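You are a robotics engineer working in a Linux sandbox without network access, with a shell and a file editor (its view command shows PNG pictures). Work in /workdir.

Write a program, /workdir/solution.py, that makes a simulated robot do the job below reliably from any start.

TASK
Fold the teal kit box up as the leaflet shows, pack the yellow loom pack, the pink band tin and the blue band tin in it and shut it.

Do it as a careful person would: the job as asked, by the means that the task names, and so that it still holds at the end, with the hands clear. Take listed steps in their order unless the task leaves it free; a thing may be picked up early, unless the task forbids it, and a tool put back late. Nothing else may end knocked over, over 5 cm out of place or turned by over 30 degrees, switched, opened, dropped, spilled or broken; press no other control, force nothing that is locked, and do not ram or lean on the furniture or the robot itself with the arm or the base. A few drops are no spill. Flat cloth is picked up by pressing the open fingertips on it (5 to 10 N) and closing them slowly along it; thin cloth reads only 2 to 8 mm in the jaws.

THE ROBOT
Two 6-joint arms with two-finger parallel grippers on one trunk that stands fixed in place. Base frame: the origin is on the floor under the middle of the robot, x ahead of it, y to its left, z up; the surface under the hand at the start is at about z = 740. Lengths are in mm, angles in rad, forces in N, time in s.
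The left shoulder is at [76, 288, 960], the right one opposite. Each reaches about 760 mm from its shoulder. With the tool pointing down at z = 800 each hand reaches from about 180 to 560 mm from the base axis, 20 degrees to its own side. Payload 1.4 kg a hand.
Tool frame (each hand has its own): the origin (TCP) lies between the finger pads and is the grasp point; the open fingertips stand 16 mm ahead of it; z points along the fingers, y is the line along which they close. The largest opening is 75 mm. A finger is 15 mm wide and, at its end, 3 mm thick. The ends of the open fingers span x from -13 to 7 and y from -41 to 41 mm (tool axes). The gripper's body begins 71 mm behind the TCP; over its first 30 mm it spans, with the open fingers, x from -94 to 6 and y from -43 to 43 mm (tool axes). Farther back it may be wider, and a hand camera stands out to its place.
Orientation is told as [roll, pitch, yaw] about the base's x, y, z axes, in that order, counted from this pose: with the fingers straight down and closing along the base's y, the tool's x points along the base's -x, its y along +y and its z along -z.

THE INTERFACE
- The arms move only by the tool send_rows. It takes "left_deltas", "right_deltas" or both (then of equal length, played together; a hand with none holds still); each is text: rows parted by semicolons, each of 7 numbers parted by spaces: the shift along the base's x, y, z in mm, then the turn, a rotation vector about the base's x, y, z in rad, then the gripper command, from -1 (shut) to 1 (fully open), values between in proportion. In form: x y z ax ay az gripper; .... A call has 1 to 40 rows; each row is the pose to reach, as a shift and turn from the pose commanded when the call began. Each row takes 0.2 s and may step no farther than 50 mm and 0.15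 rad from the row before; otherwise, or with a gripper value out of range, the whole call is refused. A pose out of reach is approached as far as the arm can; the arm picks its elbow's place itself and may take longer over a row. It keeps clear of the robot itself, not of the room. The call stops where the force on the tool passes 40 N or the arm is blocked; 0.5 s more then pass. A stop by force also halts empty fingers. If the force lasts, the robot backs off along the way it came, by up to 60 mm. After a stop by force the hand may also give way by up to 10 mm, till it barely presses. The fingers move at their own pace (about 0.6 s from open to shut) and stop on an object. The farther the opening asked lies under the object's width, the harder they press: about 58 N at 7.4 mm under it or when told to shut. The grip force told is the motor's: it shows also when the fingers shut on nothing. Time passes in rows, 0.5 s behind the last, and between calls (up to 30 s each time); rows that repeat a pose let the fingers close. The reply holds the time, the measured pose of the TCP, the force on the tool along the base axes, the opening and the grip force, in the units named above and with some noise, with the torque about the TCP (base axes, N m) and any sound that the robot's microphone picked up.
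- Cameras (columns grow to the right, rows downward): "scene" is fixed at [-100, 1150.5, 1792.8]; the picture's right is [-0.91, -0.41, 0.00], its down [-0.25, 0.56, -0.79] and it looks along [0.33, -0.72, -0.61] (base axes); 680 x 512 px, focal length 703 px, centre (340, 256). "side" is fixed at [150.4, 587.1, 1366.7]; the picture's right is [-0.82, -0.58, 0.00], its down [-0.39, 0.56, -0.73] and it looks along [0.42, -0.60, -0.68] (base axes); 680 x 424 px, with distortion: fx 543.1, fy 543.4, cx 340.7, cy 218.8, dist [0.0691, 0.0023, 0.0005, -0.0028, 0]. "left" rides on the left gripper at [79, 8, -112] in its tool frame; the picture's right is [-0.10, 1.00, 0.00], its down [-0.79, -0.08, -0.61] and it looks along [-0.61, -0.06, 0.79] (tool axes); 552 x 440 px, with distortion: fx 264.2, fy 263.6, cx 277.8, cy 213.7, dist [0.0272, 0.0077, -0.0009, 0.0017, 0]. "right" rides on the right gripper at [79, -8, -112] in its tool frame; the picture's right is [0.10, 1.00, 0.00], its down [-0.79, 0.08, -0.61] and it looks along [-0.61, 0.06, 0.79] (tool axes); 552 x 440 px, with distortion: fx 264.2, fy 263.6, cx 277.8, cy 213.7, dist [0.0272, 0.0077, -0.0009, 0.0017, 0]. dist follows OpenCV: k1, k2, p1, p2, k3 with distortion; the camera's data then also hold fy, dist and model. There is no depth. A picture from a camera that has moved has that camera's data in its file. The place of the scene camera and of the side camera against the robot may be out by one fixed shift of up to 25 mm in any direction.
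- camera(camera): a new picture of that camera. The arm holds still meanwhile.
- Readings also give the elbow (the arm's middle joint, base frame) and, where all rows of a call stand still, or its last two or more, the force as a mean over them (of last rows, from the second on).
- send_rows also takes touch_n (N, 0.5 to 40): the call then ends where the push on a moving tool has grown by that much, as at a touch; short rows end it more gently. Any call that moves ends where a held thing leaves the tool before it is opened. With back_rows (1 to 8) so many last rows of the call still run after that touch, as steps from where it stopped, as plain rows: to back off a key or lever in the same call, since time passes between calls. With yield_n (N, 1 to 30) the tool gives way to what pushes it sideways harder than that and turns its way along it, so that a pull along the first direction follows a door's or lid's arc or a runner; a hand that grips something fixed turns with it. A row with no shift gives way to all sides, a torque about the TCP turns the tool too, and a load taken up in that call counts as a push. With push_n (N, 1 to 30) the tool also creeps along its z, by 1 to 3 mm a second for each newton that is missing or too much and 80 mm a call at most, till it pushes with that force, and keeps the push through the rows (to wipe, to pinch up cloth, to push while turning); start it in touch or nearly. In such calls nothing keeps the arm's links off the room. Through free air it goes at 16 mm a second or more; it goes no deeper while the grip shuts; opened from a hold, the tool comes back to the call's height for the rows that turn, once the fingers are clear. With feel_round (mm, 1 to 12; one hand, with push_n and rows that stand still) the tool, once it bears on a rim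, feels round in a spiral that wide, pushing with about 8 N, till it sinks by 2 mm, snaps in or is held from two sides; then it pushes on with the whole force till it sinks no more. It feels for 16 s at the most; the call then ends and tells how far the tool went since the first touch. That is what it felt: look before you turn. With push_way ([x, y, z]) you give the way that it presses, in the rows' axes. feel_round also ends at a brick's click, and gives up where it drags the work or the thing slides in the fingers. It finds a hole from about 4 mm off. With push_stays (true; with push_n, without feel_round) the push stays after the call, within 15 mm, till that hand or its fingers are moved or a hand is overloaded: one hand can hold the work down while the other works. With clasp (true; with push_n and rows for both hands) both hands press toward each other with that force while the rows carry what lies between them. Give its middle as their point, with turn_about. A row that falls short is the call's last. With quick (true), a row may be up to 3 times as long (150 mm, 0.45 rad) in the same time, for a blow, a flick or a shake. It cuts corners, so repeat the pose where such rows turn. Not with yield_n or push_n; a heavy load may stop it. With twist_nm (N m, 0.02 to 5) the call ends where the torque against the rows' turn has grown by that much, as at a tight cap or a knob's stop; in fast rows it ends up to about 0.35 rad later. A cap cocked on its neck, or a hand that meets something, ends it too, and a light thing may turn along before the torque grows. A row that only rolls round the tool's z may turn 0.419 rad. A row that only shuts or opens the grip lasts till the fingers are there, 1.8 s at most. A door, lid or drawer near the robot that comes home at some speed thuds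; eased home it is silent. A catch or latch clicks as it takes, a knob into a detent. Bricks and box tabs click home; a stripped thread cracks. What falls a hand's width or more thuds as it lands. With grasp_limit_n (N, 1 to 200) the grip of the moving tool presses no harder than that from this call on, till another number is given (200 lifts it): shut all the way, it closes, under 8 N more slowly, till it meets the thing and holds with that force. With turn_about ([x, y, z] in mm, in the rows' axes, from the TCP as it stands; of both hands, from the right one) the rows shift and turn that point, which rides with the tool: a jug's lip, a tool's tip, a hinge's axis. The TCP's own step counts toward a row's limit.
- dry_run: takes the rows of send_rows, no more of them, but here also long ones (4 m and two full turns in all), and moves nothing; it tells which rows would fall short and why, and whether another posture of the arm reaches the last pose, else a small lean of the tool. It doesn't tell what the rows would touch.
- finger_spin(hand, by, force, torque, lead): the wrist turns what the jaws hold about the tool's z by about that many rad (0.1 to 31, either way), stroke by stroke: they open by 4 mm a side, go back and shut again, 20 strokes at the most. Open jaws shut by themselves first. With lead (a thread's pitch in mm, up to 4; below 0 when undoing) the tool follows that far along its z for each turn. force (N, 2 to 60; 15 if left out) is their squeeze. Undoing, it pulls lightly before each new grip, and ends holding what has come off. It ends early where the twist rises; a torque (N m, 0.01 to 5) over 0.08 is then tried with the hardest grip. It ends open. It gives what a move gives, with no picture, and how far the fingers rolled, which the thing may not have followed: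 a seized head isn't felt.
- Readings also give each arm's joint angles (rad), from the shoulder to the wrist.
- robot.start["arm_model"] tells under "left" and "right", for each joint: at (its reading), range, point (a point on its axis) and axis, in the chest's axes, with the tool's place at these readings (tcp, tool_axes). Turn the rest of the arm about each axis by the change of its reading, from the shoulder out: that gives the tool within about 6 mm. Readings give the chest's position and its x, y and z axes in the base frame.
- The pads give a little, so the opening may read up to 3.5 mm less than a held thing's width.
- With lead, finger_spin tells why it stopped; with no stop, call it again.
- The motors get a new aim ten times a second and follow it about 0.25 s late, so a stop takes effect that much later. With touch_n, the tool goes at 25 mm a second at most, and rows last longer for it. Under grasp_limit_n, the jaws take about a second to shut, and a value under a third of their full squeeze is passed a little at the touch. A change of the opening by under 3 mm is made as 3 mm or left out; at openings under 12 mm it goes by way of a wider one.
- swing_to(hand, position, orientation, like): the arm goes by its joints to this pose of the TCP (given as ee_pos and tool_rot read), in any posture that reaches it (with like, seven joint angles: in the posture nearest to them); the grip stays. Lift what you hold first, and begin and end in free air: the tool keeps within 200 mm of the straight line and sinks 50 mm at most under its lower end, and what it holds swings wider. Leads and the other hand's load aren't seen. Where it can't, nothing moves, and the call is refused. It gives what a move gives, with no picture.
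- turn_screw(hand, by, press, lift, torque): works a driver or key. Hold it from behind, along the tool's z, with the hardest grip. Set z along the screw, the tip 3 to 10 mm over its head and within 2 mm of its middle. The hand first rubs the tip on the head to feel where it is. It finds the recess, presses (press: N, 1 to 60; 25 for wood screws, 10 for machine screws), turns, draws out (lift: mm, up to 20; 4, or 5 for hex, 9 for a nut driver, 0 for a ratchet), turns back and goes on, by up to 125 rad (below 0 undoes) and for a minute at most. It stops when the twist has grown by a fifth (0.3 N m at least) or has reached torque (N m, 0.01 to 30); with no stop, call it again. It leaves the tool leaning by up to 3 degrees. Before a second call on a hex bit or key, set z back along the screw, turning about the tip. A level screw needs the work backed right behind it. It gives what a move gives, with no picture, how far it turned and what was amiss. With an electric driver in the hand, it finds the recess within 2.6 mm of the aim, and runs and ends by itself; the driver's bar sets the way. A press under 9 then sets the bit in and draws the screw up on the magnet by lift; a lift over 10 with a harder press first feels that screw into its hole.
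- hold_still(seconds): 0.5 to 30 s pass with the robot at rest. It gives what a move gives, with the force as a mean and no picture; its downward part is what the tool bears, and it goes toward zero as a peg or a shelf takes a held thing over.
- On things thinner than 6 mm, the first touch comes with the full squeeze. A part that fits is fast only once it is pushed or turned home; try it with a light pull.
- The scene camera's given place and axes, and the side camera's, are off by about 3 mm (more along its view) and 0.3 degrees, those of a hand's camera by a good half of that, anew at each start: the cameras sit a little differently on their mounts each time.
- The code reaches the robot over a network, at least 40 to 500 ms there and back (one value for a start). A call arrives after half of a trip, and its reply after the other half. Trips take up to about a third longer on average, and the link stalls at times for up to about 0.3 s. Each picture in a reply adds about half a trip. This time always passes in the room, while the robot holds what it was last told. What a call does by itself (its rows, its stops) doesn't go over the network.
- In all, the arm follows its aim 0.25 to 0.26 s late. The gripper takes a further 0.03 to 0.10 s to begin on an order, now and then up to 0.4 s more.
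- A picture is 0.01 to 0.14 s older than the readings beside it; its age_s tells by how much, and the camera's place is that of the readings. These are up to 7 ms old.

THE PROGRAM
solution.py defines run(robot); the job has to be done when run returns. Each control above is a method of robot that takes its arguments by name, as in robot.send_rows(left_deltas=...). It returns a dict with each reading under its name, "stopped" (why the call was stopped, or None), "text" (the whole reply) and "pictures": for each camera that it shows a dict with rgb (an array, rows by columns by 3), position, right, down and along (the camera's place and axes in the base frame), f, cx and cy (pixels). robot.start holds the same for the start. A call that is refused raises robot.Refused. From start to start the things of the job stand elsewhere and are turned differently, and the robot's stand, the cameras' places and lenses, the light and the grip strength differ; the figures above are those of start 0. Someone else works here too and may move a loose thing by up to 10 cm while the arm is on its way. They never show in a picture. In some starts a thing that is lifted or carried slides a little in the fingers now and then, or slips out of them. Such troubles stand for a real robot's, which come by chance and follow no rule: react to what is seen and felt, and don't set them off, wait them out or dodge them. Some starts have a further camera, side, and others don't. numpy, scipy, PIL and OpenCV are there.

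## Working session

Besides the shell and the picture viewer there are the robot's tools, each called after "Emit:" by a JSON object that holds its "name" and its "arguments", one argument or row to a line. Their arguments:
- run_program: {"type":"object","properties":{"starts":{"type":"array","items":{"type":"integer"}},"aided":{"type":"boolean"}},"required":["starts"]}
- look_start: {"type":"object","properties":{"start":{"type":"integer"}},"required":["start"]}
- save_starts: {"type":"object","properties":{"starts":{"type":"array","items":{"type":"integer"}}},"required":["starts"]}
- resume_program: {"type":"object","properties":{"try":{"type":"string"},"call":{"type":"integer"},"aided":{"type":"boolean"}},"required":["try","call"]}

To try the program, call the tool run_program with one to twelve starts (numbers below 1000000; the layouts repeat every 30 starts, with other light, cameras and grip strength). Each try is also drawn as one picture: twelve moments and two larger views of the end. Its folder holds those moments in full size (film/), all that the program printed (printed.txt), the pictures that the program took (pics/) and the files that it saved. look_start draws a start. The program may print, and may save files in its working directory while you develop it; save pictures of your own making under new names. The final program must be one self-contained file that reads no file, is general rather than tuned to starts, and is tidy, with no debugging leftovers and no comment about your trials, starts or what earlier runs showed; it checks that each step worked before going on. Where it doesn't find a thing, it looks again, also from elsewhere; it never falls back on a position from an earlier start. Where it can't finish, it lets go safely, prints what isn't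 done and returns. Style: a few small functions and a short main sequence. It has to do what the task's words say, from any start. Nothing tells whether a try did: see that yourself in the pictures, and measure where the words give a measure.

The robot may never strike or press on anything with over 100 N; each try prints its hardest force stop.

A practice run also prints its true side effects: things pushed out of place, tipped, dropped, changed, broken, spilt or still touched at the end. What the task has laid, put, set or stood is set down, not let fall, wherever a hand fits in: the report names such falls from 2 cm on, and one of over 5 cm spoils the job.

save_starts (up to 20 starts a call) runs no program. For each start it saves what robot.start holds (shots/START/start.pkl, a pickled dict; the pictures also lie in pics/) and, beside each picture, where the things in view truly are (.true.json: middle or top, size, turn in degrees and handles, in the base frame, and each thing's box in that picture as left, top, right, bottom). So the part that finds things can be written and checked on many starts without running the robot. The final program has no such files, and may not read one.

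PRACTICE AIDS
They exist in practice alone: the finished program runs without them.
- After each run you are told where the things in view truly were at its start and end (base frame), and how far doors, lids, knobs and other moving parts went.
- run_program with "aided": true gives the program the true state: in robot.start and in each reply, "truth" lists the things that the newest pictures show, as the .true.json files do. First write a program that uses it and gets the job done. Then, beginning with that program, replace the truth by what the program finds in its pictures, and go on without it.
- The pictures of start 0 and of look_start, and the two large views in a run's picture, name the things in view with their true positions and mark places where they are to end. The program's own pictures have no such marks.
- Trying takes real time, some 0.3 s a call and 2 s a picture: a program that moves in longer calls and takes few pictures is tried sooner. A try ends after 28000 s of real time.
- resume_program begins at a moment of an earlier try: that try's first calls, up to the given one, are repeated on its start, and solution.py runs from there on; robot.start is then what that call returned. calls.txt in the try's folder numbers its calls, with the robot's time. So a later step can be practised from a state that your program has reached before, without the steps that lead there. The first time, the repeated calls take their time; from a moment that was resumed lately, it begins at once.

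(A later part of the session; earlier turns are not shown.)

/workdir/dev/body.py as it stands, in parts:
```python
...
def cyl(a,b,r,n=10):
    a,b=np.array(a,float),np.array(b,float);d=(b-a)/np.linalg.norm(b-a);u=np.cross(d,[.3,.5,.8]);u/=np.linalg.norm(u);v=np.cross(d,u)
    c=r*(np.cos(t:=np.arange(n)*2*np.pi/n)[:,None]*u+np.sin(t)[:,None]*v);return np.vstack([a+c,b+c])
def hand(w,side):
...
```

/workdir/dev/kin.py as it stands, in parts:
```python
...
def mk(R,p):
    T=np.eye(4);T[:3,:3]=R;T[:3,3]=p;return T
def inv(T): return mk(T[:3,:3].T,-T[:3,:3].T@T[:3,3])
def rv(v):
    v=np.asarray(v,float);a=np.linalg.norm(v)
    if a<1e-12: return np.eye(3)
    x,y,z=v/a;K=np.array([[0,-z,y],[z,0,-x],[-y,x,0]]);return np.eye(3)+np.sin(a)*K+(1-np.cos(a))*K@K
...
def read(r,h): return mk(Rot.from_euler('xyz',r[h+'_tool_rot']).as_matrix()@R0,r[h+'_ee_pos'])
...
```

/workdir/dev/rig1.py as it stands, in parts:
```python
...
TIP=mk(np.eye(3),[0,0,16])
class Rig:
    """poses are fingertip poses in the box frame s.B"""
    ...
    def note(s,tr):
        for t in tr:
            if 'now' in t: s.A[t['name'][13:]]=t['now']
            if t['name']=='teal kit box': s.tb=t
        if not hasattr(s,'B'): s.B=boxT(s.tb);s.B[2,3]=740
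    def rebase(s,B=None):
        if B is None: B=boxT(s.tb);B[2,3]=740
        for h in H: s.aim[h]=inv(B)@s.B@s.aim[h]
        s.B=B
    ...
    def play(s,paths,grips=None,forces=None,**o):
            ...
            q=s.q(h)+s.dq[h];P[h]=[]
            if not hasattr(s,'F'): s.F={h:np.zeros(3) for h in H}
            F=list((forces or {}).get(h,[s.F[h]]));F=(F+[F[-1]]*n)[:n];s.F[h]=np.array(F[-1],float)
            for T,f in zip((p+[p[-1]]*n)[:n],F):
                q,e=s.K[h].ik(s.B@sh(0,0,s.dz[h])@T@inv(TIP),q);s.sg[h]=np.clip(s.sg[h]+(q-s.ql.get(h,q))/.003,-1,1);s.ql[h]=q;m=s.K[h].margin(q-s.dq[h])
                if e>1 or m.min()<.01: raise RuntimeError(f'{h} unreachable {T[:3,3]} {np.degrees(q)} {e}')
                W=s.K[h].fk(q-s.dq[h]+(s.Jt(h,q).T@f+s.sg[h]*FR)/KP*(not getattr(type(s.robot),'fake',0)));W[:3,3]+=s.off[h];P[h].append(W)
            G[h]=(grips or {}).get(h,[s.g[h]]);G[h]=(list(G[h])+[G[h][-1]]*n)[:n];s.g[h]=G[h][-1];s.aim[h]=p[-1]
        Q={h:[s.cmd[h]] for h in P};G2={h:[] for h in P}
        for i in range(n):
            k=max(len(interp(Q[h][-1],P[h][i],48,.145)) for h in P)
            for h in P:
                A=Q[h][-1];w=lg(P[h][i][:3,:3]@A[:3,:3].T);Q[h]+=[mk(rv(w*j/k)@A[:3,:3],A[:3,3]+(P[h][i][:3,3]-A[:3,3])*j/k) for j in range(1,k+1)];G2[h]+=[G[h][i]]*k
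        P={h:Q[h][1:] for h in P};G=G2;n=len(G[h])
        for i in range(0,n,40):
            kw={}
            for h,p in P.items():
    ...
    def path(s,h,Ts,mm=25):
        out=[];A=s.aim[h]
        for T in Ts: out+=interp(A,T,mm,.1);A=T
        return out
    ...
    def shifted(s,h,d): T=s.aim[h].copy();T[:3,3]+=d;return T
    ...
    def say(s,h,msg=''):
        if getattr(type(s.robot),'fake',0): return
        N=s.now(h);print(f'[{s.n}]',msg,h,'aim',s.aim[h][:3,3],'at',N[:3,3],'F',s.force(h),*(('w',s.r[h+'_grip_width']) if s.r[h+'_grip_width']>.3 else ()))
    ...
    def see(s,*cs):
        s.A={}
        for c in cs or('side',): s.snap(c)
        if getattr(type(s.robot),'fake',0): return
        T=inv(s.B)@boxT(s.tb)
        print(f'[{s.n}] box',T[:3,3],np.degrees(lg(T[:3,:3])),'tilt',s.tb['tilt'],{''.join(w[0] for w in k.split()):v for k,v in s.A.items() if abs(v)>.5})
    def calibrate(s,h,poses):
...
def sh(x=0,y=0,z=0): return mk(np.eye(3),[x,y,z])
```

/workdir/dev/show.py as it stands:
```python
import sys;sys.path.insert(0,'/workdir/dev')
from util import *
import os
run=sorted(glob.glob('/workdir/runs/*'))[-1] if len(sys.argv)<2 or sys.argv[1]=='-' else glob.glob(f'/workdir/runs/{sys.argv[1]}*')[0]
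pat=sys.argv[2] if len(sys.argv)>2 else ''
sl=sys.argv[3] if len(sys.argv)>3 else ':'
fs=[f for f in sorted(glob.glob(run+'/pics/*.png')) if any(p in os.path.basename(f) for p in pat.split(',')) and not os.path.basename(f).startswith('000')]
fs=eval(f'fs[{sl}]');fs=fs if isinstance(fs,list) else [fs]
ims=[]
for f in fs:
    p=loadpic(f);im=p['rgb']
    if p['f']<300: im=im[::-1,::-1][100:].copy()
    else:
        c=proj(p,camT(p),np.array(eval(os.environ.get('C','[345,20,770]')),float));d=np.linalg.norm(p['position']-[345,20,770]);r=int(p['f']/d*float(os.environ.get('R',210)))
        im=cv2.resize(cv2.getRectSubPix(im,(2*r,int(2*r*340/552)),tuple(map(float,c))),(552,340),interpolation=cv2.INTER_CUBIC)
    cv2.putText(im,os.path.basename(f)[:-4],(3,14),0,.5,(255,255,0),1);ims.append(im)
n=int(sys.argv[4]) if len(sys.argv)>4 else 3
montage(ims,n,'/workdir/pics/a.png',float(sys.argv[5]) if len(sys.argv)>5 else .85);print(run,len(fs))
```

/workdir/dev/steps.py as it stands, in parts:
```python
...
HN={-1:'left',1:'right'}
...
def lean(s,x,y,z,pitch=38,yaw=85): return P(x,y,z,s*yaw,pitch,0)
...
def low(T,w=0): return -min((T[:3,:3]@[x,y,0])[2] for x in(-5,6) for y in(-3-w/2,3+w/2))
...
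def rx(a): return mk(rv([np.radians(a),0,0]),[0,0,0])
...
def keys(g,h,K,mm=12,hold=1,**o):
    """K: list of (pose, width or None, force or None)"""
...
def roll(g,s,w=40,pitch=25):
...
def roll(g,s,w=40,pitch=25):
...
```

```bash
cd /workdir; cat > dev/boxm.py <<'E'
import numpy as np,cv2
from kin import *
from scipy.spatial import ConvexHull
def mirror(p): return p+[(-x,y) for x,y in p[::-1]]
# name: parent, hinge point, outward way, outline
PAN={'floor':(None,(0,0),(0,1),mirror([(85.7,-51),(85.7,51)])),
 'fw':('floor',(0,-51),(0,-1),mirror([(83.3,-51),(83.3,-101.2),(10.5,-101.2),(7.5,-94),(0.1,-91)])),
 'bw':('floor',(0,51),(0,1),mirror([(83.3,51),(83.3,100),(77.2,101)])),
 'l':('bw',(0,101),(0,1),mirror([(77.2,101),(77.2,200.6)])),
 'tf':('l',(0,200.6),(0,1),mirror([(72,200.6),(72,228),(65.6,241.5),(52,245.8)]))}
for c,s in(('l',-1),('r',1)):
    m=lambda p,t=1:[(s*x,t*y) for x,y in p]
    ear=[(83.3,53),(129.8,57),(129.8,84),(105,98.3),(83.3,99.6)]
    PAN[c+'fe']=('fw',(s*83.3,-75),(s,0),m(ear,-1));PAN[c+'be']=('bw',(s*83.3,75),(s,0),m(ear))
    PAN[c+'lw']=('l',(s*77.2,150),(s,0),m([(77.2,103.5),(86,106),(96.4,113),(107.5,127),(118.5,146),(118.5,182),(77.2,196.5)]))
    PAN[c+'ow']=('floor',(s*85.7,0),(s,0),m([(85.7,-52.6),(135.7,-52.6),(135.7,52.6),(85.7,52.6)]))
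    PAN[c+'wt']=(c+'ow',(s*135.7,0),(s,0),m([(135.7,-48.8),(140.4,-48.6),(140.4,48.6),(135.7,48.8)]))
    PAN[c+'iw']=(c+'wt',(s*140.4,0),(s,0),m([(140.4,-48.6),(189,-45.7),(189,45.7),(140.4,48.6)]))
def frames(A):
    T={}
    for k,(p,h,n,_) in PAN.items():
        if p is None: T[k]=mk(np.eye(3),[0,0,.75]);continue
        R=rv(np.array([n[1],-n[0],0])*np.radians(A.get(k,0)));h=np.array([*h,0]);T[k]=T[p]@mk(R,h-R@h)
    return T
def _pts(o):
    o=np.array(o,float);E=[np.linspace(a,b,int(np.linalg.norm(b-a)/2.5)+2) for a,b in zip(o,np.roll(o,-1,0))]
    G=np.stack(np.meshgrid(*[np.arange(a+1,b,3) for a,b in zip(o.min(0),o.max(0))]),-1).reshape(-1,2)
    G=np.array([g for g in G if cv2.pointPolygonTest(o.astype(np.float32),tuple(g),False)>0]).reshape(-1,2);P=np.vstack(E+[G]);return np.c_[P,np.zeros(len(P)),np.ones(len(P))]
PTS={k:_pts(v[3]) for k,v in PAN.items()}
import body
_H={}
def hulls(w,side):
    k=(round(w),side)
    if k not in _H:
        p=body.hand(max(k[0],0),side);p['wrist']=body.cyl((-44,0,-150),(-44,0,-200),38);_H[k]={n:ConvexHull(v).equations for n,v in p.items()}
    return _H[k]
def near(T,w,side,A,skip=(),lim=4):
    """T: TCP in the box frame"""
    out={};F=frames(A);Ti=inv(T)
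    for k,P in PTS.items():
        if k in skip: continue
        Q=P@(Ti@F[k]).T
        if np.linalg.norm(Q[:,:3]-[0,0,-80],axis=1).min()>170: continue
        for n,E in hulls(w,side).items():
            d=(Q@E.T).max(1).min()-.75
            if d<lim: out[(k,n)]=d
    return out
E
python3 - <<'E'
s=open('/workdir/dev/rig1.py').read()
s=s.replace("""        Q={h:[s.cmd[h]] for h in P}""","""        if getattr(type(s.robot),'fake',0) and getattr(s,'S',None) is not None:
            import boxm;m={}
            for h,p in paths.items():
                for T,gg in zip(p,G[h]):
                    for k,d in boxm.near(T@inv(TIP),(gg+1)*37.5,1 if h=='left' else -1,s.S,getattr(s,'skip',()) or ()).items(): m[(h[0],)+k]=min(m.get((h[0],)+k,99),d)
            if m: print(f'   @{s.n+1}',' '.join(f"{'/'.join(k)}:{d:.0f}" for k,d in m.items()))
        Q={h:[s.cmd[h]] for h in P}""")
s=s.replace("""            if 'now' in t: s.A[t['name'][13:]]=t['now']""","""            if 'now' in t:
                s.A[t['name'][13:]]=t['now']
                if not getattr(type(s.robot),'fake',0): s.__dict__.setdefault('S',{})[''.join(w[0] for w in t['name'][13:].split())]=t['now']""")
s=s.replace("""{''.join(w[0] for w in k.split()):v for k,v in s.A.items() if abs(v)>.5})""","""' '.join(f"{''.join(w[0] for w in k.split())}={v:.0f}" for k,v in sorted(s.A.items()) if abs(v)>2))""")
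open('/workdir/dev/rig1.py','w').write(s)
E
cat >> dev/steps.py <<'E'
def will(g,skip='',**a):
    g.skip=skip.split()
    if getattr(type(g.robot),'fake',0): g.__dict__.setdefault('S',{}).update(a)
def hold2(g,s,x,y,w=60,pitch=40,f=20,roll=0):
    h=HN[s];c=lambda z:sh(x,y,z)@rx(roll)@lean(s,0,0,0,pitch,90);z=1.5+low(c(0));will(g,'floor row riw rwt low liw lwt')
    keys(g,h,[(c(z+60)@sh(0,0,-40),w,O),c(z+10)],25,0);keys(g,h,[(c(z),None,[0,0,-3]),(c(z),None,[0,0,-f])],4);g.say(h,'hold')
def unhold(g,s):
    h=HN[s];will(g,'floor row riw rwt low liw lwt');keys(g,h,[(g.aim[h],None,O),g.shifted(h,[0,0,60])@sh(0,0,-40)],30,0)
def ear(g,s,t,phi=125):
    h=HN[s];n='lr'[s>0]+'fb'[t>0]+'e';will(g,n)
    p=lambda x,y,r,z=16,pt=45,yaw=72:sh(s*x,t*y,z)@rx(t*r)@lean(s,0,0,0,pt,yaw)
    keys(g,h,[(p(170,95,-5,60),0,O),p(118,92,-5)],25,0);g.see(h)
    A=[p(118,55,0),p(116,36,8),p(105,24,12),p(86,20,14),p(72,22,16),p(64,26,16)]
    keys(g,h,A,10);g.say(h,'ear');g.see(h)
    keys(g,h,A[-2:2:-1]+[p(112,22,12),p(150,22,10,50)],10);g.see(h);will(g,**{n:65})
E
cat > solution.py <<'E'
import sys;sys.path.insert(0,'/workdir/dev')
from steps import *
def run(robot):
    g=Rig(robot,(44,186));h='left';r='right';fake=getattr(type(robot),'fake',0)
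    g.rebase();will(g,fw=81,bw=97,lbe=-29,rbe=-36,lfe=-3,rfe=-3)
    keys(g,h,[lean(-1,-170,-60,100,35,80)],30,0)
    hold2(g,1,62,-5,w=30,pitch=45)
    ear(g,-1,-1);ear(g,-1,1)
E
python3 dev/fake.py 19 44 186 | tail -30
```

```text
   @188 r/rlw/f-1:2 r/tf/palm:-6 r/rlw/palm:-5 r/l/palm:-6
   @189 r/l/palm:-6 r/tf/palm:-5 r/rlw/palm:-5
   @192 l/llw/palm:-15 l/l/palm:-7
   @194 l/l/palm:-2 l/llw/palm:-15
   @198 l/llw/palm:-3 l/lfe/f-1:1 l/l/palm:1 l/tf/palm:0
   @200 l/lfe/f-1:1 l/llw/palm:2
ok 201 calls 25 s
```

```bash
cd /workdir; cat >> dev/steps.py <<'E'
def up(s,x,y,z,lean=20,yaw=90,roll=0): return sh(x,y,z)@rx(roll)@P(0,0,0,-s*yaw,-lean,0)
def hold2(g,s,x,y,w=60,pitch=25,f=20,roll=0):
    h=HN[s];c=lambda z:up(s,x,y,z,pitch,90,roll);z=1.5+low(c(0));will(g,'floor row riw rwt low liw lwt')
    keys(g,h,[(c(z+60)@sh(0,0,-30),w,O),c(z+10)],25,0);keys(g,h,[(c(z),None,[0,0,-3]),(c(z),None,[0,0,-f])],4);g.say(h,'hold')
def ear(g,s,t,phi=125):
    h=HN[s];n='lr'[s>0]+'fb'[t>0]+'e';will(g,n)
    p=lambda x,y,r,z=16:up(s,s*x,t*y,z,25,90,t*r+6)
    keys(g,h,[(p(170,95,-5,60),0,O),p(110,92,-5)],25,0);g.see(h)
    A=[p(114,55,0),p(112,36,5),p(102,24,8),p(86,20,8),p(70,22,8),p(60,28,8),p(55,33,8)]
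    keys(g,h,A,10);g.say(h,'ear');g.see(h)
    keys(g,h,A[-2:2:-1]+[p(112,18,8),p(150,15,5,50)],10);g.see(h);will(g,**{n:75})
E
cat > solution.py <<'E'
import sys;sys.path.insert(0,'/workdir/dev')
from steps import *
def run(robot):
    g=Rig(robot,(44,186));h='left';r='right';fake=getattr(type(robot),'fake',0)
    g.rebase();will(g,fw=81,bw=97,lbe=-29,rbe=-36,lfe=-3,rfe=-3)
    keys(g,h,[lean(-1,-170,-60,110,20,80),P(-190,-60,130),up(-1,-190,-60,110)],30,0)
    keys(g,r,[lean(1,190,-30,110,20,80),P(190,-30,130),up(1,190,-30,110)],30,0)
    hold2(g,1,62,-5,w=40,pitch=30)
    ear(g,-1,-1);ear(g,-1,1)
E
python3 dev/fake.py 19 44 186 | tail -30
```

```text
Traceback (most recent call last):
  File "/workdir/dev/fake.py", line 41, in <module>
    runpy.run_path('/workdir/solution.py')['run'](r);print('ok',r.n,'calls',round(r.t),'s')
    ~~~~~~~~~~~~~~~~~~~~~~~~~~~~~~~~~~~~~~~~~~~~~^^^
  File "/workdir/solution.py", line 8, in run
    hold2(g,1,62,-5,w=40,pitch=30)
    ~~~~~^^^^^^^^^^^^^^^^^^^^^^^^^
  File "/workdir/dev/steps.py", line 317, in hold2
    keys(g,h,[(c(z+60)@sh(0,0,-30),w,O),c(z+10)],25,0);keys(g,h,[(c(z),None,[0,0,-3]),(c(z),None,[0,0,-f])],4);g.say(h,'hold')
    ~~~~^^^^^^^^^^^^^^^^^^^^^^^^^^^^^^^^^^^^^^^^^^^^^^
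  File "/workdir/dev/steps.py", line 87, in keys
    return g.play({h:Ts+[Ts[-1]]*hold},grips={h:W},forces={h:F},**o)
           ~~~~~~^^^^^^^^^^^^^^^^^^^^^^^^^^^^^^^^^^^^^^^^^^^^^^^^^^^
  File "/workdir/dev/rig1.py", line 53, in play
    if e>1 or m.min()<.01: raise RuntimeError(f'{h} unreachable {T[:3,3]} {np.degrees(q)} {e}')
                           ^^^^^^^^^^^^^^^^^^^^^^^^^^^^^^^^^^^^^^^^^^^^^^^^^^^^^^^^^^^^^^^^^^^^
RuntimeError: right unreachable [144.8 -20.  102. ] [ 23.2  15.2 125.9  27.4  68.8 119.3] 0.0014719596155780637
```

```bash
cd /workdir; cat >> dev/steps.py <<'E'
def Q(x,y,z,yaw=0,lx=0,ly=0):
    """yaw 0: camera toward the front wall, yaw>0: toward +x; the hand's body leans toward +x by lx and +y by ly"""
    return mk(rv(np.radians([-ly,lx,0]))@P(0,0,0,yaw)[:3,:3],[x,y,z])
def hold2(g,s,x,y,w,yaw,lx,ly=0,f=20):
    h=HN[s];c=lambda z:Q(x,y,z,s*yaw,s*lx,ly);z=1.5+low(c(0),w);will(g,'floor row riw rwt low liw lwt')
    keys(g,h,[(c(z+60)@sh(0,0,-30),w,O),c(z+10)],25,0);keys(g,h,[(c(z),None,[0,0,-3]),(c(z),None,[0,0,-f])],4);g.say(h,'hold')
def ear(g,s,t,phi=125):
    h=HN[s];n='lr'[s>0]+'fb'[t>0]+'e';will(g,n)
    p=lambda x,y,r,z=16:Q(s*x,t*y,z,-s*80,s*25,-t*r-6)
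    keys(g,h,[(p(170,95,-5,60),0,O),p(110,92,-5)],25,0);g.see(h)
    A=[p(114,55,0),p(112,36,5),p(102,24,8),p(86,20,8),p(70,22,8),p(60,28,8),p(55,33,8)]
    keys(g,h,A,10);g.say(h,'ear');g.see(h)
    keys(g,h,A[-2:2:-1]+[p(112,18,8),p(150,15,5,50)],10);g.see(h);will(g,**{n:75})
E
cat > solution.py <<'E'
import sys;sys.path.insert(0,'/workdir/dev')
from steps import *
def run(robot):
    g=Rig(robot,(44,186));h='left';r='right';fake=getattr(type(robot),'fake',0)
    g.rebase();will(g,fw=81,bw=97,lbe=-29,rbe=-36,lfe=-3,rfe=-3)
    keys(g,h,[lean(-1,-170,-60,110,20,80),P(-190,-60,130),Q(-190,-60,110,80,-20)],30,0)
    keys(g,r,[lean(1,190,-30,110,20,80),P(190,-30,130),Q(190,-30,110,-55,20)],30,0)
    hold2(g,1,62,-5,0,-55,30,-5)
    ear(g,-1,-1);ear(g,-1,1)
E
python3 dev/fake.py 19 44 186 | tail -30
```

```text
   @189 r/rlw/palm:-6
   @190 r/rlw/palm:-5
   @199 l/tf/cam:3 l/llw/palm:-15 l/llw/f-1:-1 l/llw/motor:4
   @201 l/llw/palm:-13
ok 202 calls 40 s
```

```bash
cd /workdir; cat >> dev/steps.py <<'E'
def ear(g,s,t,phi=125):
    h=HN[s];n='lr'[s>0]+'fb'[t>0]+'e';will(g,n)
    p=lambda x,y,r,z=16:Q(s*x,t*y,z,-s*80,s*27,(r-6) if t<0 else -8-r*2.2)
    keys(g,h,[(p(170,95,-5,60),0,O),p(110,92,-5)],25,0);g.see(h)
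    A=[p(114,55,0),p(112,36,5),p(102,24,8),p(86,20,8),p(70,22,8),p(60,28,8),p(55,33,8)]
    keys(g,h,A,10);g.say(h,'ear');g.see(h)
    keys(g,h,A[-2:2:-1]+[p(112,18,8),p(150,15,5,50)],10);g.see(h);will(g,**{n:75})
E
sed -i 's/hold2(g,1,62,-5,0,-55,30,-5)/hold2(g,1,62,-8,0,-55,30,-14)/' solution.py
python3 dev/fake.py 19 44 186 | tail -30
```

```text
   @199 l/lfe/f1:3 l/llw/palm:-2
   @201 l/llw/palm:2 l/lfe/f1:3
ok 202 calls 40 s
```

Emit:
{"name": "resume_program", "arguments": {
  "try": "044_start19",
  "call": 186,
  "aided": true
}}

```text
start 19: the program ran to its end; ended at 305 s after 16 calls; force stops 0; side effects: kit box is still touched; picture: runs/045_start19/film.png
truly, at the start (base frame, mm): teal kit box middle [334.0, 22.0, 741.0], turned -115.0 degrees; yellow loom pack middle [396.0, -427.0, 758.0], turned 152.0 degrees; teal kit box inside top [338.0, 20.0, 742.0], turned -115.0 degrees; pink band tin middle [467.0, -295.0, 757.0], turned 152.0 degrees; blue band tin middle [431.0, -361.0, 757.0], turned 152.0 degrees; teal kit box front wall middle [266.0, 53.0, 741.0], turned to 0.0 degrees (shut 90.0, open 0.0); teal kit box right front ear middle [223.0, -43.0, 741.0], turned to -0.0 degrees (shut 90.0, open 0.0); teal kit box right outer wall middle [288.0, -79.0, 741.0], turned to -0.0 degrees (shut 90.0, open 0.0); teal kit box right wall top middle [277.0, -104.0, 741.0], turned to -0.0 degrees (shut 90.0, open 0.0); teal kit box right inner wall middle [265.0, -128.0, 741.0], turned to -0.0 degrees (shut 90.0, open 0.0); teal kit box right back ear middle [358.0, -105.0, 741.0], turned to 0.0 degrees (shut 90.0, open 0.0); teal kit box back wall middle [403.0, -10.0, 741.0], turned to -0.0 degrees (shut 90.0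, open 0.0); teal kit box left front ear middle [311.0, 149.0, 741.0], turned to -0.0 degrees (shut 90.0, open 0.0); teal kit box left outer wall middle [381.0, 123.0, 741.0], turned to -0.0 degrees (shut 90.0, open 0.0); party goods board middle [431.0, -361.0, 744.0], turned 152.0 degrees; teal kit box left wall top middle [392.0, 148.0, 741.0], turned to -0.0 degrees (shut 90.0, open 0.0)
truly, at the end (base frame, mm): teal kit box middle [372.0, 77.0, 741.0], turned -90.0 degrees; yellow loom pack middle [396.0, -427.0, 758.0], turned 152.0 degrees; teal kit box inside top [376.0, 77.0, 742.0], turned -90.0 degrees; pink band tin middle [467.0, -295.0, 757.0], turned 152.0 degrees; blue band tin middle [431.0, -361.0, 757.0], turned 152.0 degrees; teal kit box right outer wall middle [372.0, -34.0, 741.0], turned to 1.0 degrees (shut 90.0, open 0.0); teal kit box right front ear middle [314.0, -29.0, 763.0], turned to -3.3 degrees (shut 90.0, open 0.0); teal kit box left inner wall middle [372.0, 241.0, 742.0], turned to 1.3 degrees (shut 90.0, open 0.0); teal kit box right wall top middle [372.0, -62.0, 742.0], turned to -0.4 degrees (shut 90.0, open 0.0); teal kit box left wall top middle [372.0, 215.0, 741.0], turned to 1.2 degrees (shut 90.0, open 0.0); teal kit box left back ear middle [420.0, 182.0, 764.0], turned to 3.7 degrees (shut 90.0, open 0.0); teal kit box right back ear middle [436.0, -24.0, 765.0], turned to -36.6 degrees (shut 90.0, open 0.0); teal kit box left lid wing middle [421.0, 172.0, 843.0], turned to -0.3 degrees (shut 90.0, open 0.0); teal kit box left outer wall middle [372.0, 187.0, 741.0], turned to 0.1 degrees (shut 90.0, open 0.0); teal kit box front wall middle [315.0, 76.0, 765.0], turned to 74.6 degrees (shut 90.0, open 0.0); teal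 kit box right inner wall middle [373.0, -88.0, 742.0], turned to 0.4 degrees (shut 90.0, open 0.0)
truly, parts that move: teal kit box front wall turns from 90 (shut) to 0 (open) degrees: 0 at the start, 0 to 148.7 on the way, 74.6 at the end; teal kit box right front ear turns from 90 (shut) to 0 (open) degrees: -0 at the start, -13.5 to 1.1 on the way, -3.3 at the end; teal kit box right outer wall turns from 90 (shut) to 0 (open) degrees: -0 at the start, -1.3 to 1.5 on the way, 1 at the end; teal kit box right wall top turns from 90 (shut) to 0 (open) degrees: -0 at the start, -0.5 to 0.4 on the way, -0.4 at the end; teal kit box right inner wall turns from 90 (shut) to 0 (open) degrees: -0 at the start, -0 to 0.7 on the way, 0.4 at the end; teal kit box right back ear turns from 90 (shut) to 0 (open) degrees: 0 at the start, -36.6 to 0 on the way, -36.6 at the end; teal kit box back wall turns from 90 (shut) to 0 (open) degrees: -0 at the start, -0 to 101 on the way, 97.5 at the end; teal kit box left front ear turns from 90 (shut) to 0 (open) degrees: -0 at the start, -13.5 to 149.8 on the way, 77.1 at the end
[190] hold right aim [62.  -8.   4.3] at [ 72.  -18.8  -8.1] F [ -1.4   1.1 -18. ]
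[192] box [0. 0. 1.] [0. 0. 0.] tilt 0 bw=98 fw=81 lfe=-3 rbe=-37 rfe=-3
[193] ear left aim [-55. -33.  16.] at [-56.3 -31.2  15.1] F [ 0.2 -0.4  0.1]
[194] box [0. 0. 1.] [0. 0. 0.] tilt 0 bw=98 fw=75 lbe=-29 lfe=150 rbe=-37 rfe=-3
[196] box [0. 0. 1.] [0. 0. 0.] tilt 0 bw=98 fw=75 lfe=77 rbe=-37 rfe=-3
[198] box [0. 0. 1.] [0. 0. 0.] tilt 0 bw=98 fw=75 lbe=-29 rbe=-37 rfe=-3
[199] ear left aim [-55.  33.  16.] at [-85.3  65.1  26.5] F [10.7  2.  -7.9]
[200] box [2.7 4.2 3. ] [ 0.  0. -3.] tilt 1 fw=75 lbe=19 lfe=77 low=-6 lwt=3 rbe=-37 rfe=-3
[202] box [ 0.4 -6.   1. ] [0. 0. 4.] tilt 0 fw=75 lbe=4 rbe=-37 rfe=-3
```

```bash
cd /workdir; C=[370,130,790] R=200 python3 dev/show.py - left 0: 3 .7
```

```text
/workdir/runs/045_start19 6
```

View /workdir/pics/a.png

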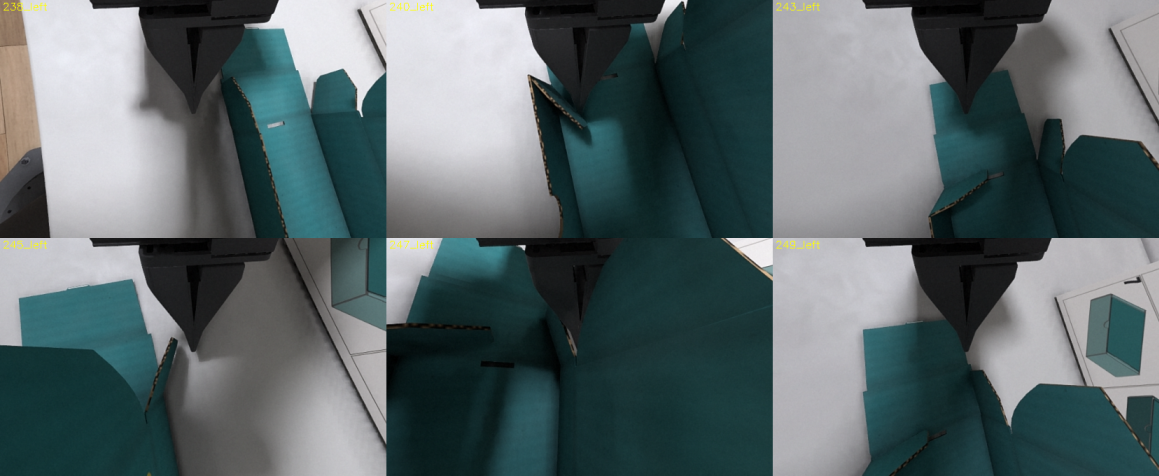

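```bash
cd /workdir; cat >> dev/steps.py <<'E'
def ear(g,s,t,phi=125):
    h=HN[s];n='lr'[s>0]+'fb'[t>0]+'e';will(g,n)
    p=lambda x,y,r,z=16:Q(s*x,t*y,z,-s*80,s*30,-r)
    keys(g,h,[(p(170,95,0,60),0,O),p(116,95,-8)],25,0);g.see(h)
    A=[p(118,55,-8),p(116,36,0),p(104,22,10),p(86,18,14),p(70,22,16),p(61,28,18)]
    keys(g,h,A[:3],10);g.say(h,'ear');g.see(h)
    keys(g,h,A[3:],10);g.say(h,'ear');g.see(h)
    keys(g,h,A[-2:2:-1]+[p(112,18,8),p(150,15,5,50)],10);g.see(h);will(g,**{n:70})
E
cat > solution.py <<'E'
import sys;sys.path.insert(0,'/workdir/dev')
from steps import *
def run(robot):
    g=Rig(robot,(45,196));h='left';r='right';fake=getattr(type(robot),'fake',0)
    g.rebase();will(g,'l bw',fw=75,bw=97,lbe=-29,rbe=-36,lfe=77,rfe=-3)
    c=lambda x,y,z:Q(x,y,z,80,-20,-25)
    keys(g,h,[c(-120,0,75),c(-40,10,70),c(-40,40,42),c(-40,62,42)],15);g.see(h)
    keys(g,h,[c(-40,10,70),c(-160,0,75)],15);g.see(h);will(g,bw=87)
    unhold(g,1);will(g,'fw')
    keys(g,r,[Q(130,-60,110,0,15),Q(110,-60,100,80,25),(Q(80,-58,70,90,35),45),Q(50,-58,18,90,35)],25,0)
    keys(g,r,[(Q(50,-51,18,90,35),0),Q(50,-51,18,90,35),Q(50,-51,18,90,35),(Q(50,-51,18,90,35),None,[0,0,-15])],8);g.say(r);g.see(h);will(g,fw=90);g.rebase()
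    ear(g,-1,1)
E
python3 dev/fake.py 19 45 196 | tail -30
```

```text
   @197 l/tf/palm:-5 l/llw/palm:-16 l/llw/f-1:-10 l/llw/f1:-7 l/llw/motor:3
   @199 l/tf/palm:-8 l/llw/f1:2 l/llw/f-1:-9 l/llw/palm:-15
   @203 r/rfe/f1:3
ok 212 calls 32 s
```

Emit:
{"name": "resume_program", "arguments": {
  "try": "045_start19",
  "call": 196,
  "aided": true
}}

```text
start 19: the program ran to its end; ended at 327 s after 16 calls; force stops 0; side effects: kit box front is still touched; picture: runs/046_start19/film.png
truly, at the start (base frame, mm): teal kit box middle [334.0, 22.0, 741.0], turned -115.0 degrees; yellow loom pack middle [396.0, -427.0, 758.0], turned 152.0 degrees; teal kit box inside top [338.0, 20.0, 742.0], turned -115.0 degrees; pink band tin middle [467.0, -295.0, 757.0], turned 152.0 degrees; blue band tin middle [431.0, -361.0, 757.0], turned 152.0 degrees; teal kit box front wall middle [266.0, 53.0, 741.0], turned to 0.0 degrees (shut 90.0, open 0.0); teal kit box right front ear middle [223.0, -43.0, 741.0], turned to -0.0 degrees (shut 90.0, open 0.0); teal kit box right outer wall middle [288.0, -79.0, 741.0], turned to -0.0 degrees (shut 90.0, open 0.0); teal kit box right wall top middle [277.0, -104.0, 741.0], turned to -0.0 degrees (shut 90.0, open 0.0); teal kit box right inner wall middle [265.0, -128.0, 741.0], turned to -0.0 degrees (shut 90.0, open 0.0); teal kit box right back ear middle [358.0, -105.0, 741.0], turned to 0.0 degrees (shut 90.0, open 0.0); teal kit box back wall middle [403.0, -10.0, 741.0], turned to -0.0 degrees (shut 90.0, open 0.0); teal kit box left front ear middle [311.0, 149.0, 741.0], turned to -0.0 degrees (shut 90.0, open 0.0); teal kit box left outer wall middle [381.0, 123.0, 741.0], turned to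 -0.0 degrees (shut 90.0, open 0.0); party goods board middle [431.0, -361.0, 744.0], turned 152.0 degrees; teal kit box left wall top middle [392.0, 148.0, 741.0], turned to -0.0 degrees (shut 90.0, open 0.0)
truly, at the end (base frame, mm): teal kit box middle [376.0, 79.0, 741.0], turned -93.0 degrees; yellow loom pack middle [396.0, -427.0, 758.0], turned 152.0 degrees; teal kit box inside top [380.0, 79.0, 742.0], turned -93.0 degrees; pink band tin middle [467.0, -295.0, 757.0], turned 152.0 degrees; blue band tin middle [431.0, -361.0, 757.0], turned 152.0 degrees; teal kit box right front ear middle [319.0, -23.0, 764.0], turned to -3.3 degrees (shut 90.0, open 0.0); teal kit box left inner wall middle [385.0, 244.0, 742.0], turned to 1.2 degrees (shut 90.0, open 0.0); teal kit box front wall middle [326.0, 82.0, 766.0], turned to 91.4 degrees (shut 90.0, open 0.0); teal kit box left wall top middle [384.0, 217.0, 741.0], turned to 1.2 degrees (shut 90.0, open 0.0); teal kit box right outer wall middle [370.0, -31.0, 741.0], turned to 0.2 degrees (shut 90.0, open 0.0); teal kit box left outer wall middle [382.0, 190.0, 741.0], turned to 0.0 degrees (shut 90.0, open 0.0); teal kit box left back ear middle [413.0, 169.0, 766.0], turned to 67.4 degrees (shut 90.0, open 0.0); teal kit box left front ear middle [352.0, 169.0, 764.0], turned to 77.0 degrees (shut 90.0, open 0.0); teal kit box left lid wing middle [440.0, 172.0, 842.0], turned to 0.4 degrees (shut 90.0, open 0.0); teal kit box right wall top middle [369.0, -59.0, 741.0], turned to -0.4 degrees (shut 90.0, open 0.0); teal kit box right inner wall middle [367.0, -85.0, 741.0], turned to 0.4 degrees (shut 90.0, open 0.0)
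truly, parts that move: teal kit box front wall turns from 90 (shut) to 0 (open) degrees: 0 at the start, 0 to 91.4 on the way, 91.4 at the end; teal kit box right front ear turns from 90 (shut) to 0 (open) degrees: -0 at the start, -3.3 to -0 on the way, -3.3 at the end; teal kit box right outer wall turns from 90 (shut) to 0 (open) degrees: -0 at the start, -0 to 0.2 on the way, 0.2 at the end; teal kit box right wall top turns from 90 (shut) to 0 (open) degrees: -0 at the start, -0.4 to -0 on the way, -0.4 at the end; teal kit box right inner wall turns from 90 (shut) to 0 (open) degrees: -0 at the start, -0 to 0.4 on the way, 0.4 at the end; teal kit box right back ear turns from 90 (shut) to 0 (open) degrees: 0 at the start, -36.7 to 0 on the way, -36.6 at the end; teal kit box back wall turns from 90 (shut) to 0 (open) degrees: -0 at the start, -0 to 97.6 on the way, 86.6 at the end; teal kit box left front ear turns from 90 (shut) to 0 (open) degrees: -0 at the start, -3.3 to 149.8 on the way, 77 at the end
[198] box [0. 0. 1.] [0. 0. 0.] tilt 0 bw=82 fw=75 lbe=-29 rbe=-37 rfe=-3
[200] box [0. 0. 1.] [0. 0. 0.] tilt 0 bw=82 fw=75 lfe=77 rbe=-37 rfe=-3
[203]  right aim [ 50. -51.  18.] at [ 51.7 -56.9  14.7] F [ -1.    1.1 -14.2] w 1.2
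[204] box [-1.9 -2.1  1. ] [0. 0. 1.] tilt 0 fw=91 lbe=-29 lfe=77 rfe=-3
[206] box [0. 0. 1.] [0. 0. 0.] tilt 0 bw=83 fw=91 lbe=-29 rfe=-3
[207] ear left aim [-104.   22.   16.] at [-105.    25.2   17.4] F [ 0.5 -0.1 -0.5]
[208] box [0. 0. 1.] [0. 0. 0.] tilt 0 fw=91 lbe=60 lfe=77 rfe=-3
[209] ear left aim [-61.  28.  16.] at [-62.2  27.1  16.8] F [ 1.1  0.6 -1. ]
[210] box [0. 0. 1.] [0. 0. 0.] tilt 0 bw=87 fw=91 lbe=132 lfe=77 rfe=-3
[212] box [0. 0. 1.] [0. 0. 0.] tilt 0 fw=91 lbe=67 lfe=77 rfe=-3
```

```bash
cd /workdir; ls; ls dev; wc -l dev/*.py; cat solution.py
```

```text
dev
pics
runs
shots
solution.py
start0
__pycache__
avg.npy
body.py
boxm.py
cal.py
cal_fit.pkl
fake.py
flat.py
half.npy
kin.py
outline.py
refine.py
rig0.py
rig1.py
show.py
steps.py
util.py
   33 dev/body.py
   47 dev/boxm.py
   28 dev/cal.py
   41 dev/fake.py
   49 dev/flat.py
   38 dev/kin.py
   49 dev/outline.py
   37 dev/refine.py
   30 dev/rig0.py
  126 dev/rig1.py
   18 dev/show.py
  352 dev/steps.py
   32 dev/util.py
  880 total
import sys;sys.path.insert(0,'/workdir/dev')
from steps import *
def run(robot):
    g=Rig(robot,(45,196));h='left';r='right';fake=getattr(type(robot),'fake',0)
    g.rebase();will(g,'l bw',fw=75,bw=97,lbe=-29,rbe=-36,lfe=77,rfe=-3)
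    c=lambda x,y,z:Q(x,y,z,80,-20,-25)
    keys(g,h,[c(-120,0,75),c(-40,10,70),c(-40,40,42),c(-40,62,42)],15);g.see(h)
    keys(g,h,[c(-40,10,70),c(-160,0,75)],15);g.see(h);will(g,bw=87)
    unhold(g,1);will(g,'fw')
    keys(g,r,[Q(130,-60,110,0,15),Q(110,-60,100,80,25),(Q(80,-58,70,90,35),45),Q(50,-58,18,90,35)],25,0)
    keys(g,r,[(Q(50,-51,18,90,35),0),Q(50,-51,18,90,35),Q(50,-51,18,90,35),(Q(50,-51,18,90,35),None,[0,0,-15])],8);g.say(r);g.see(h);will(g,fw=90);g.rebase()
    ear(g,-1,1)
```

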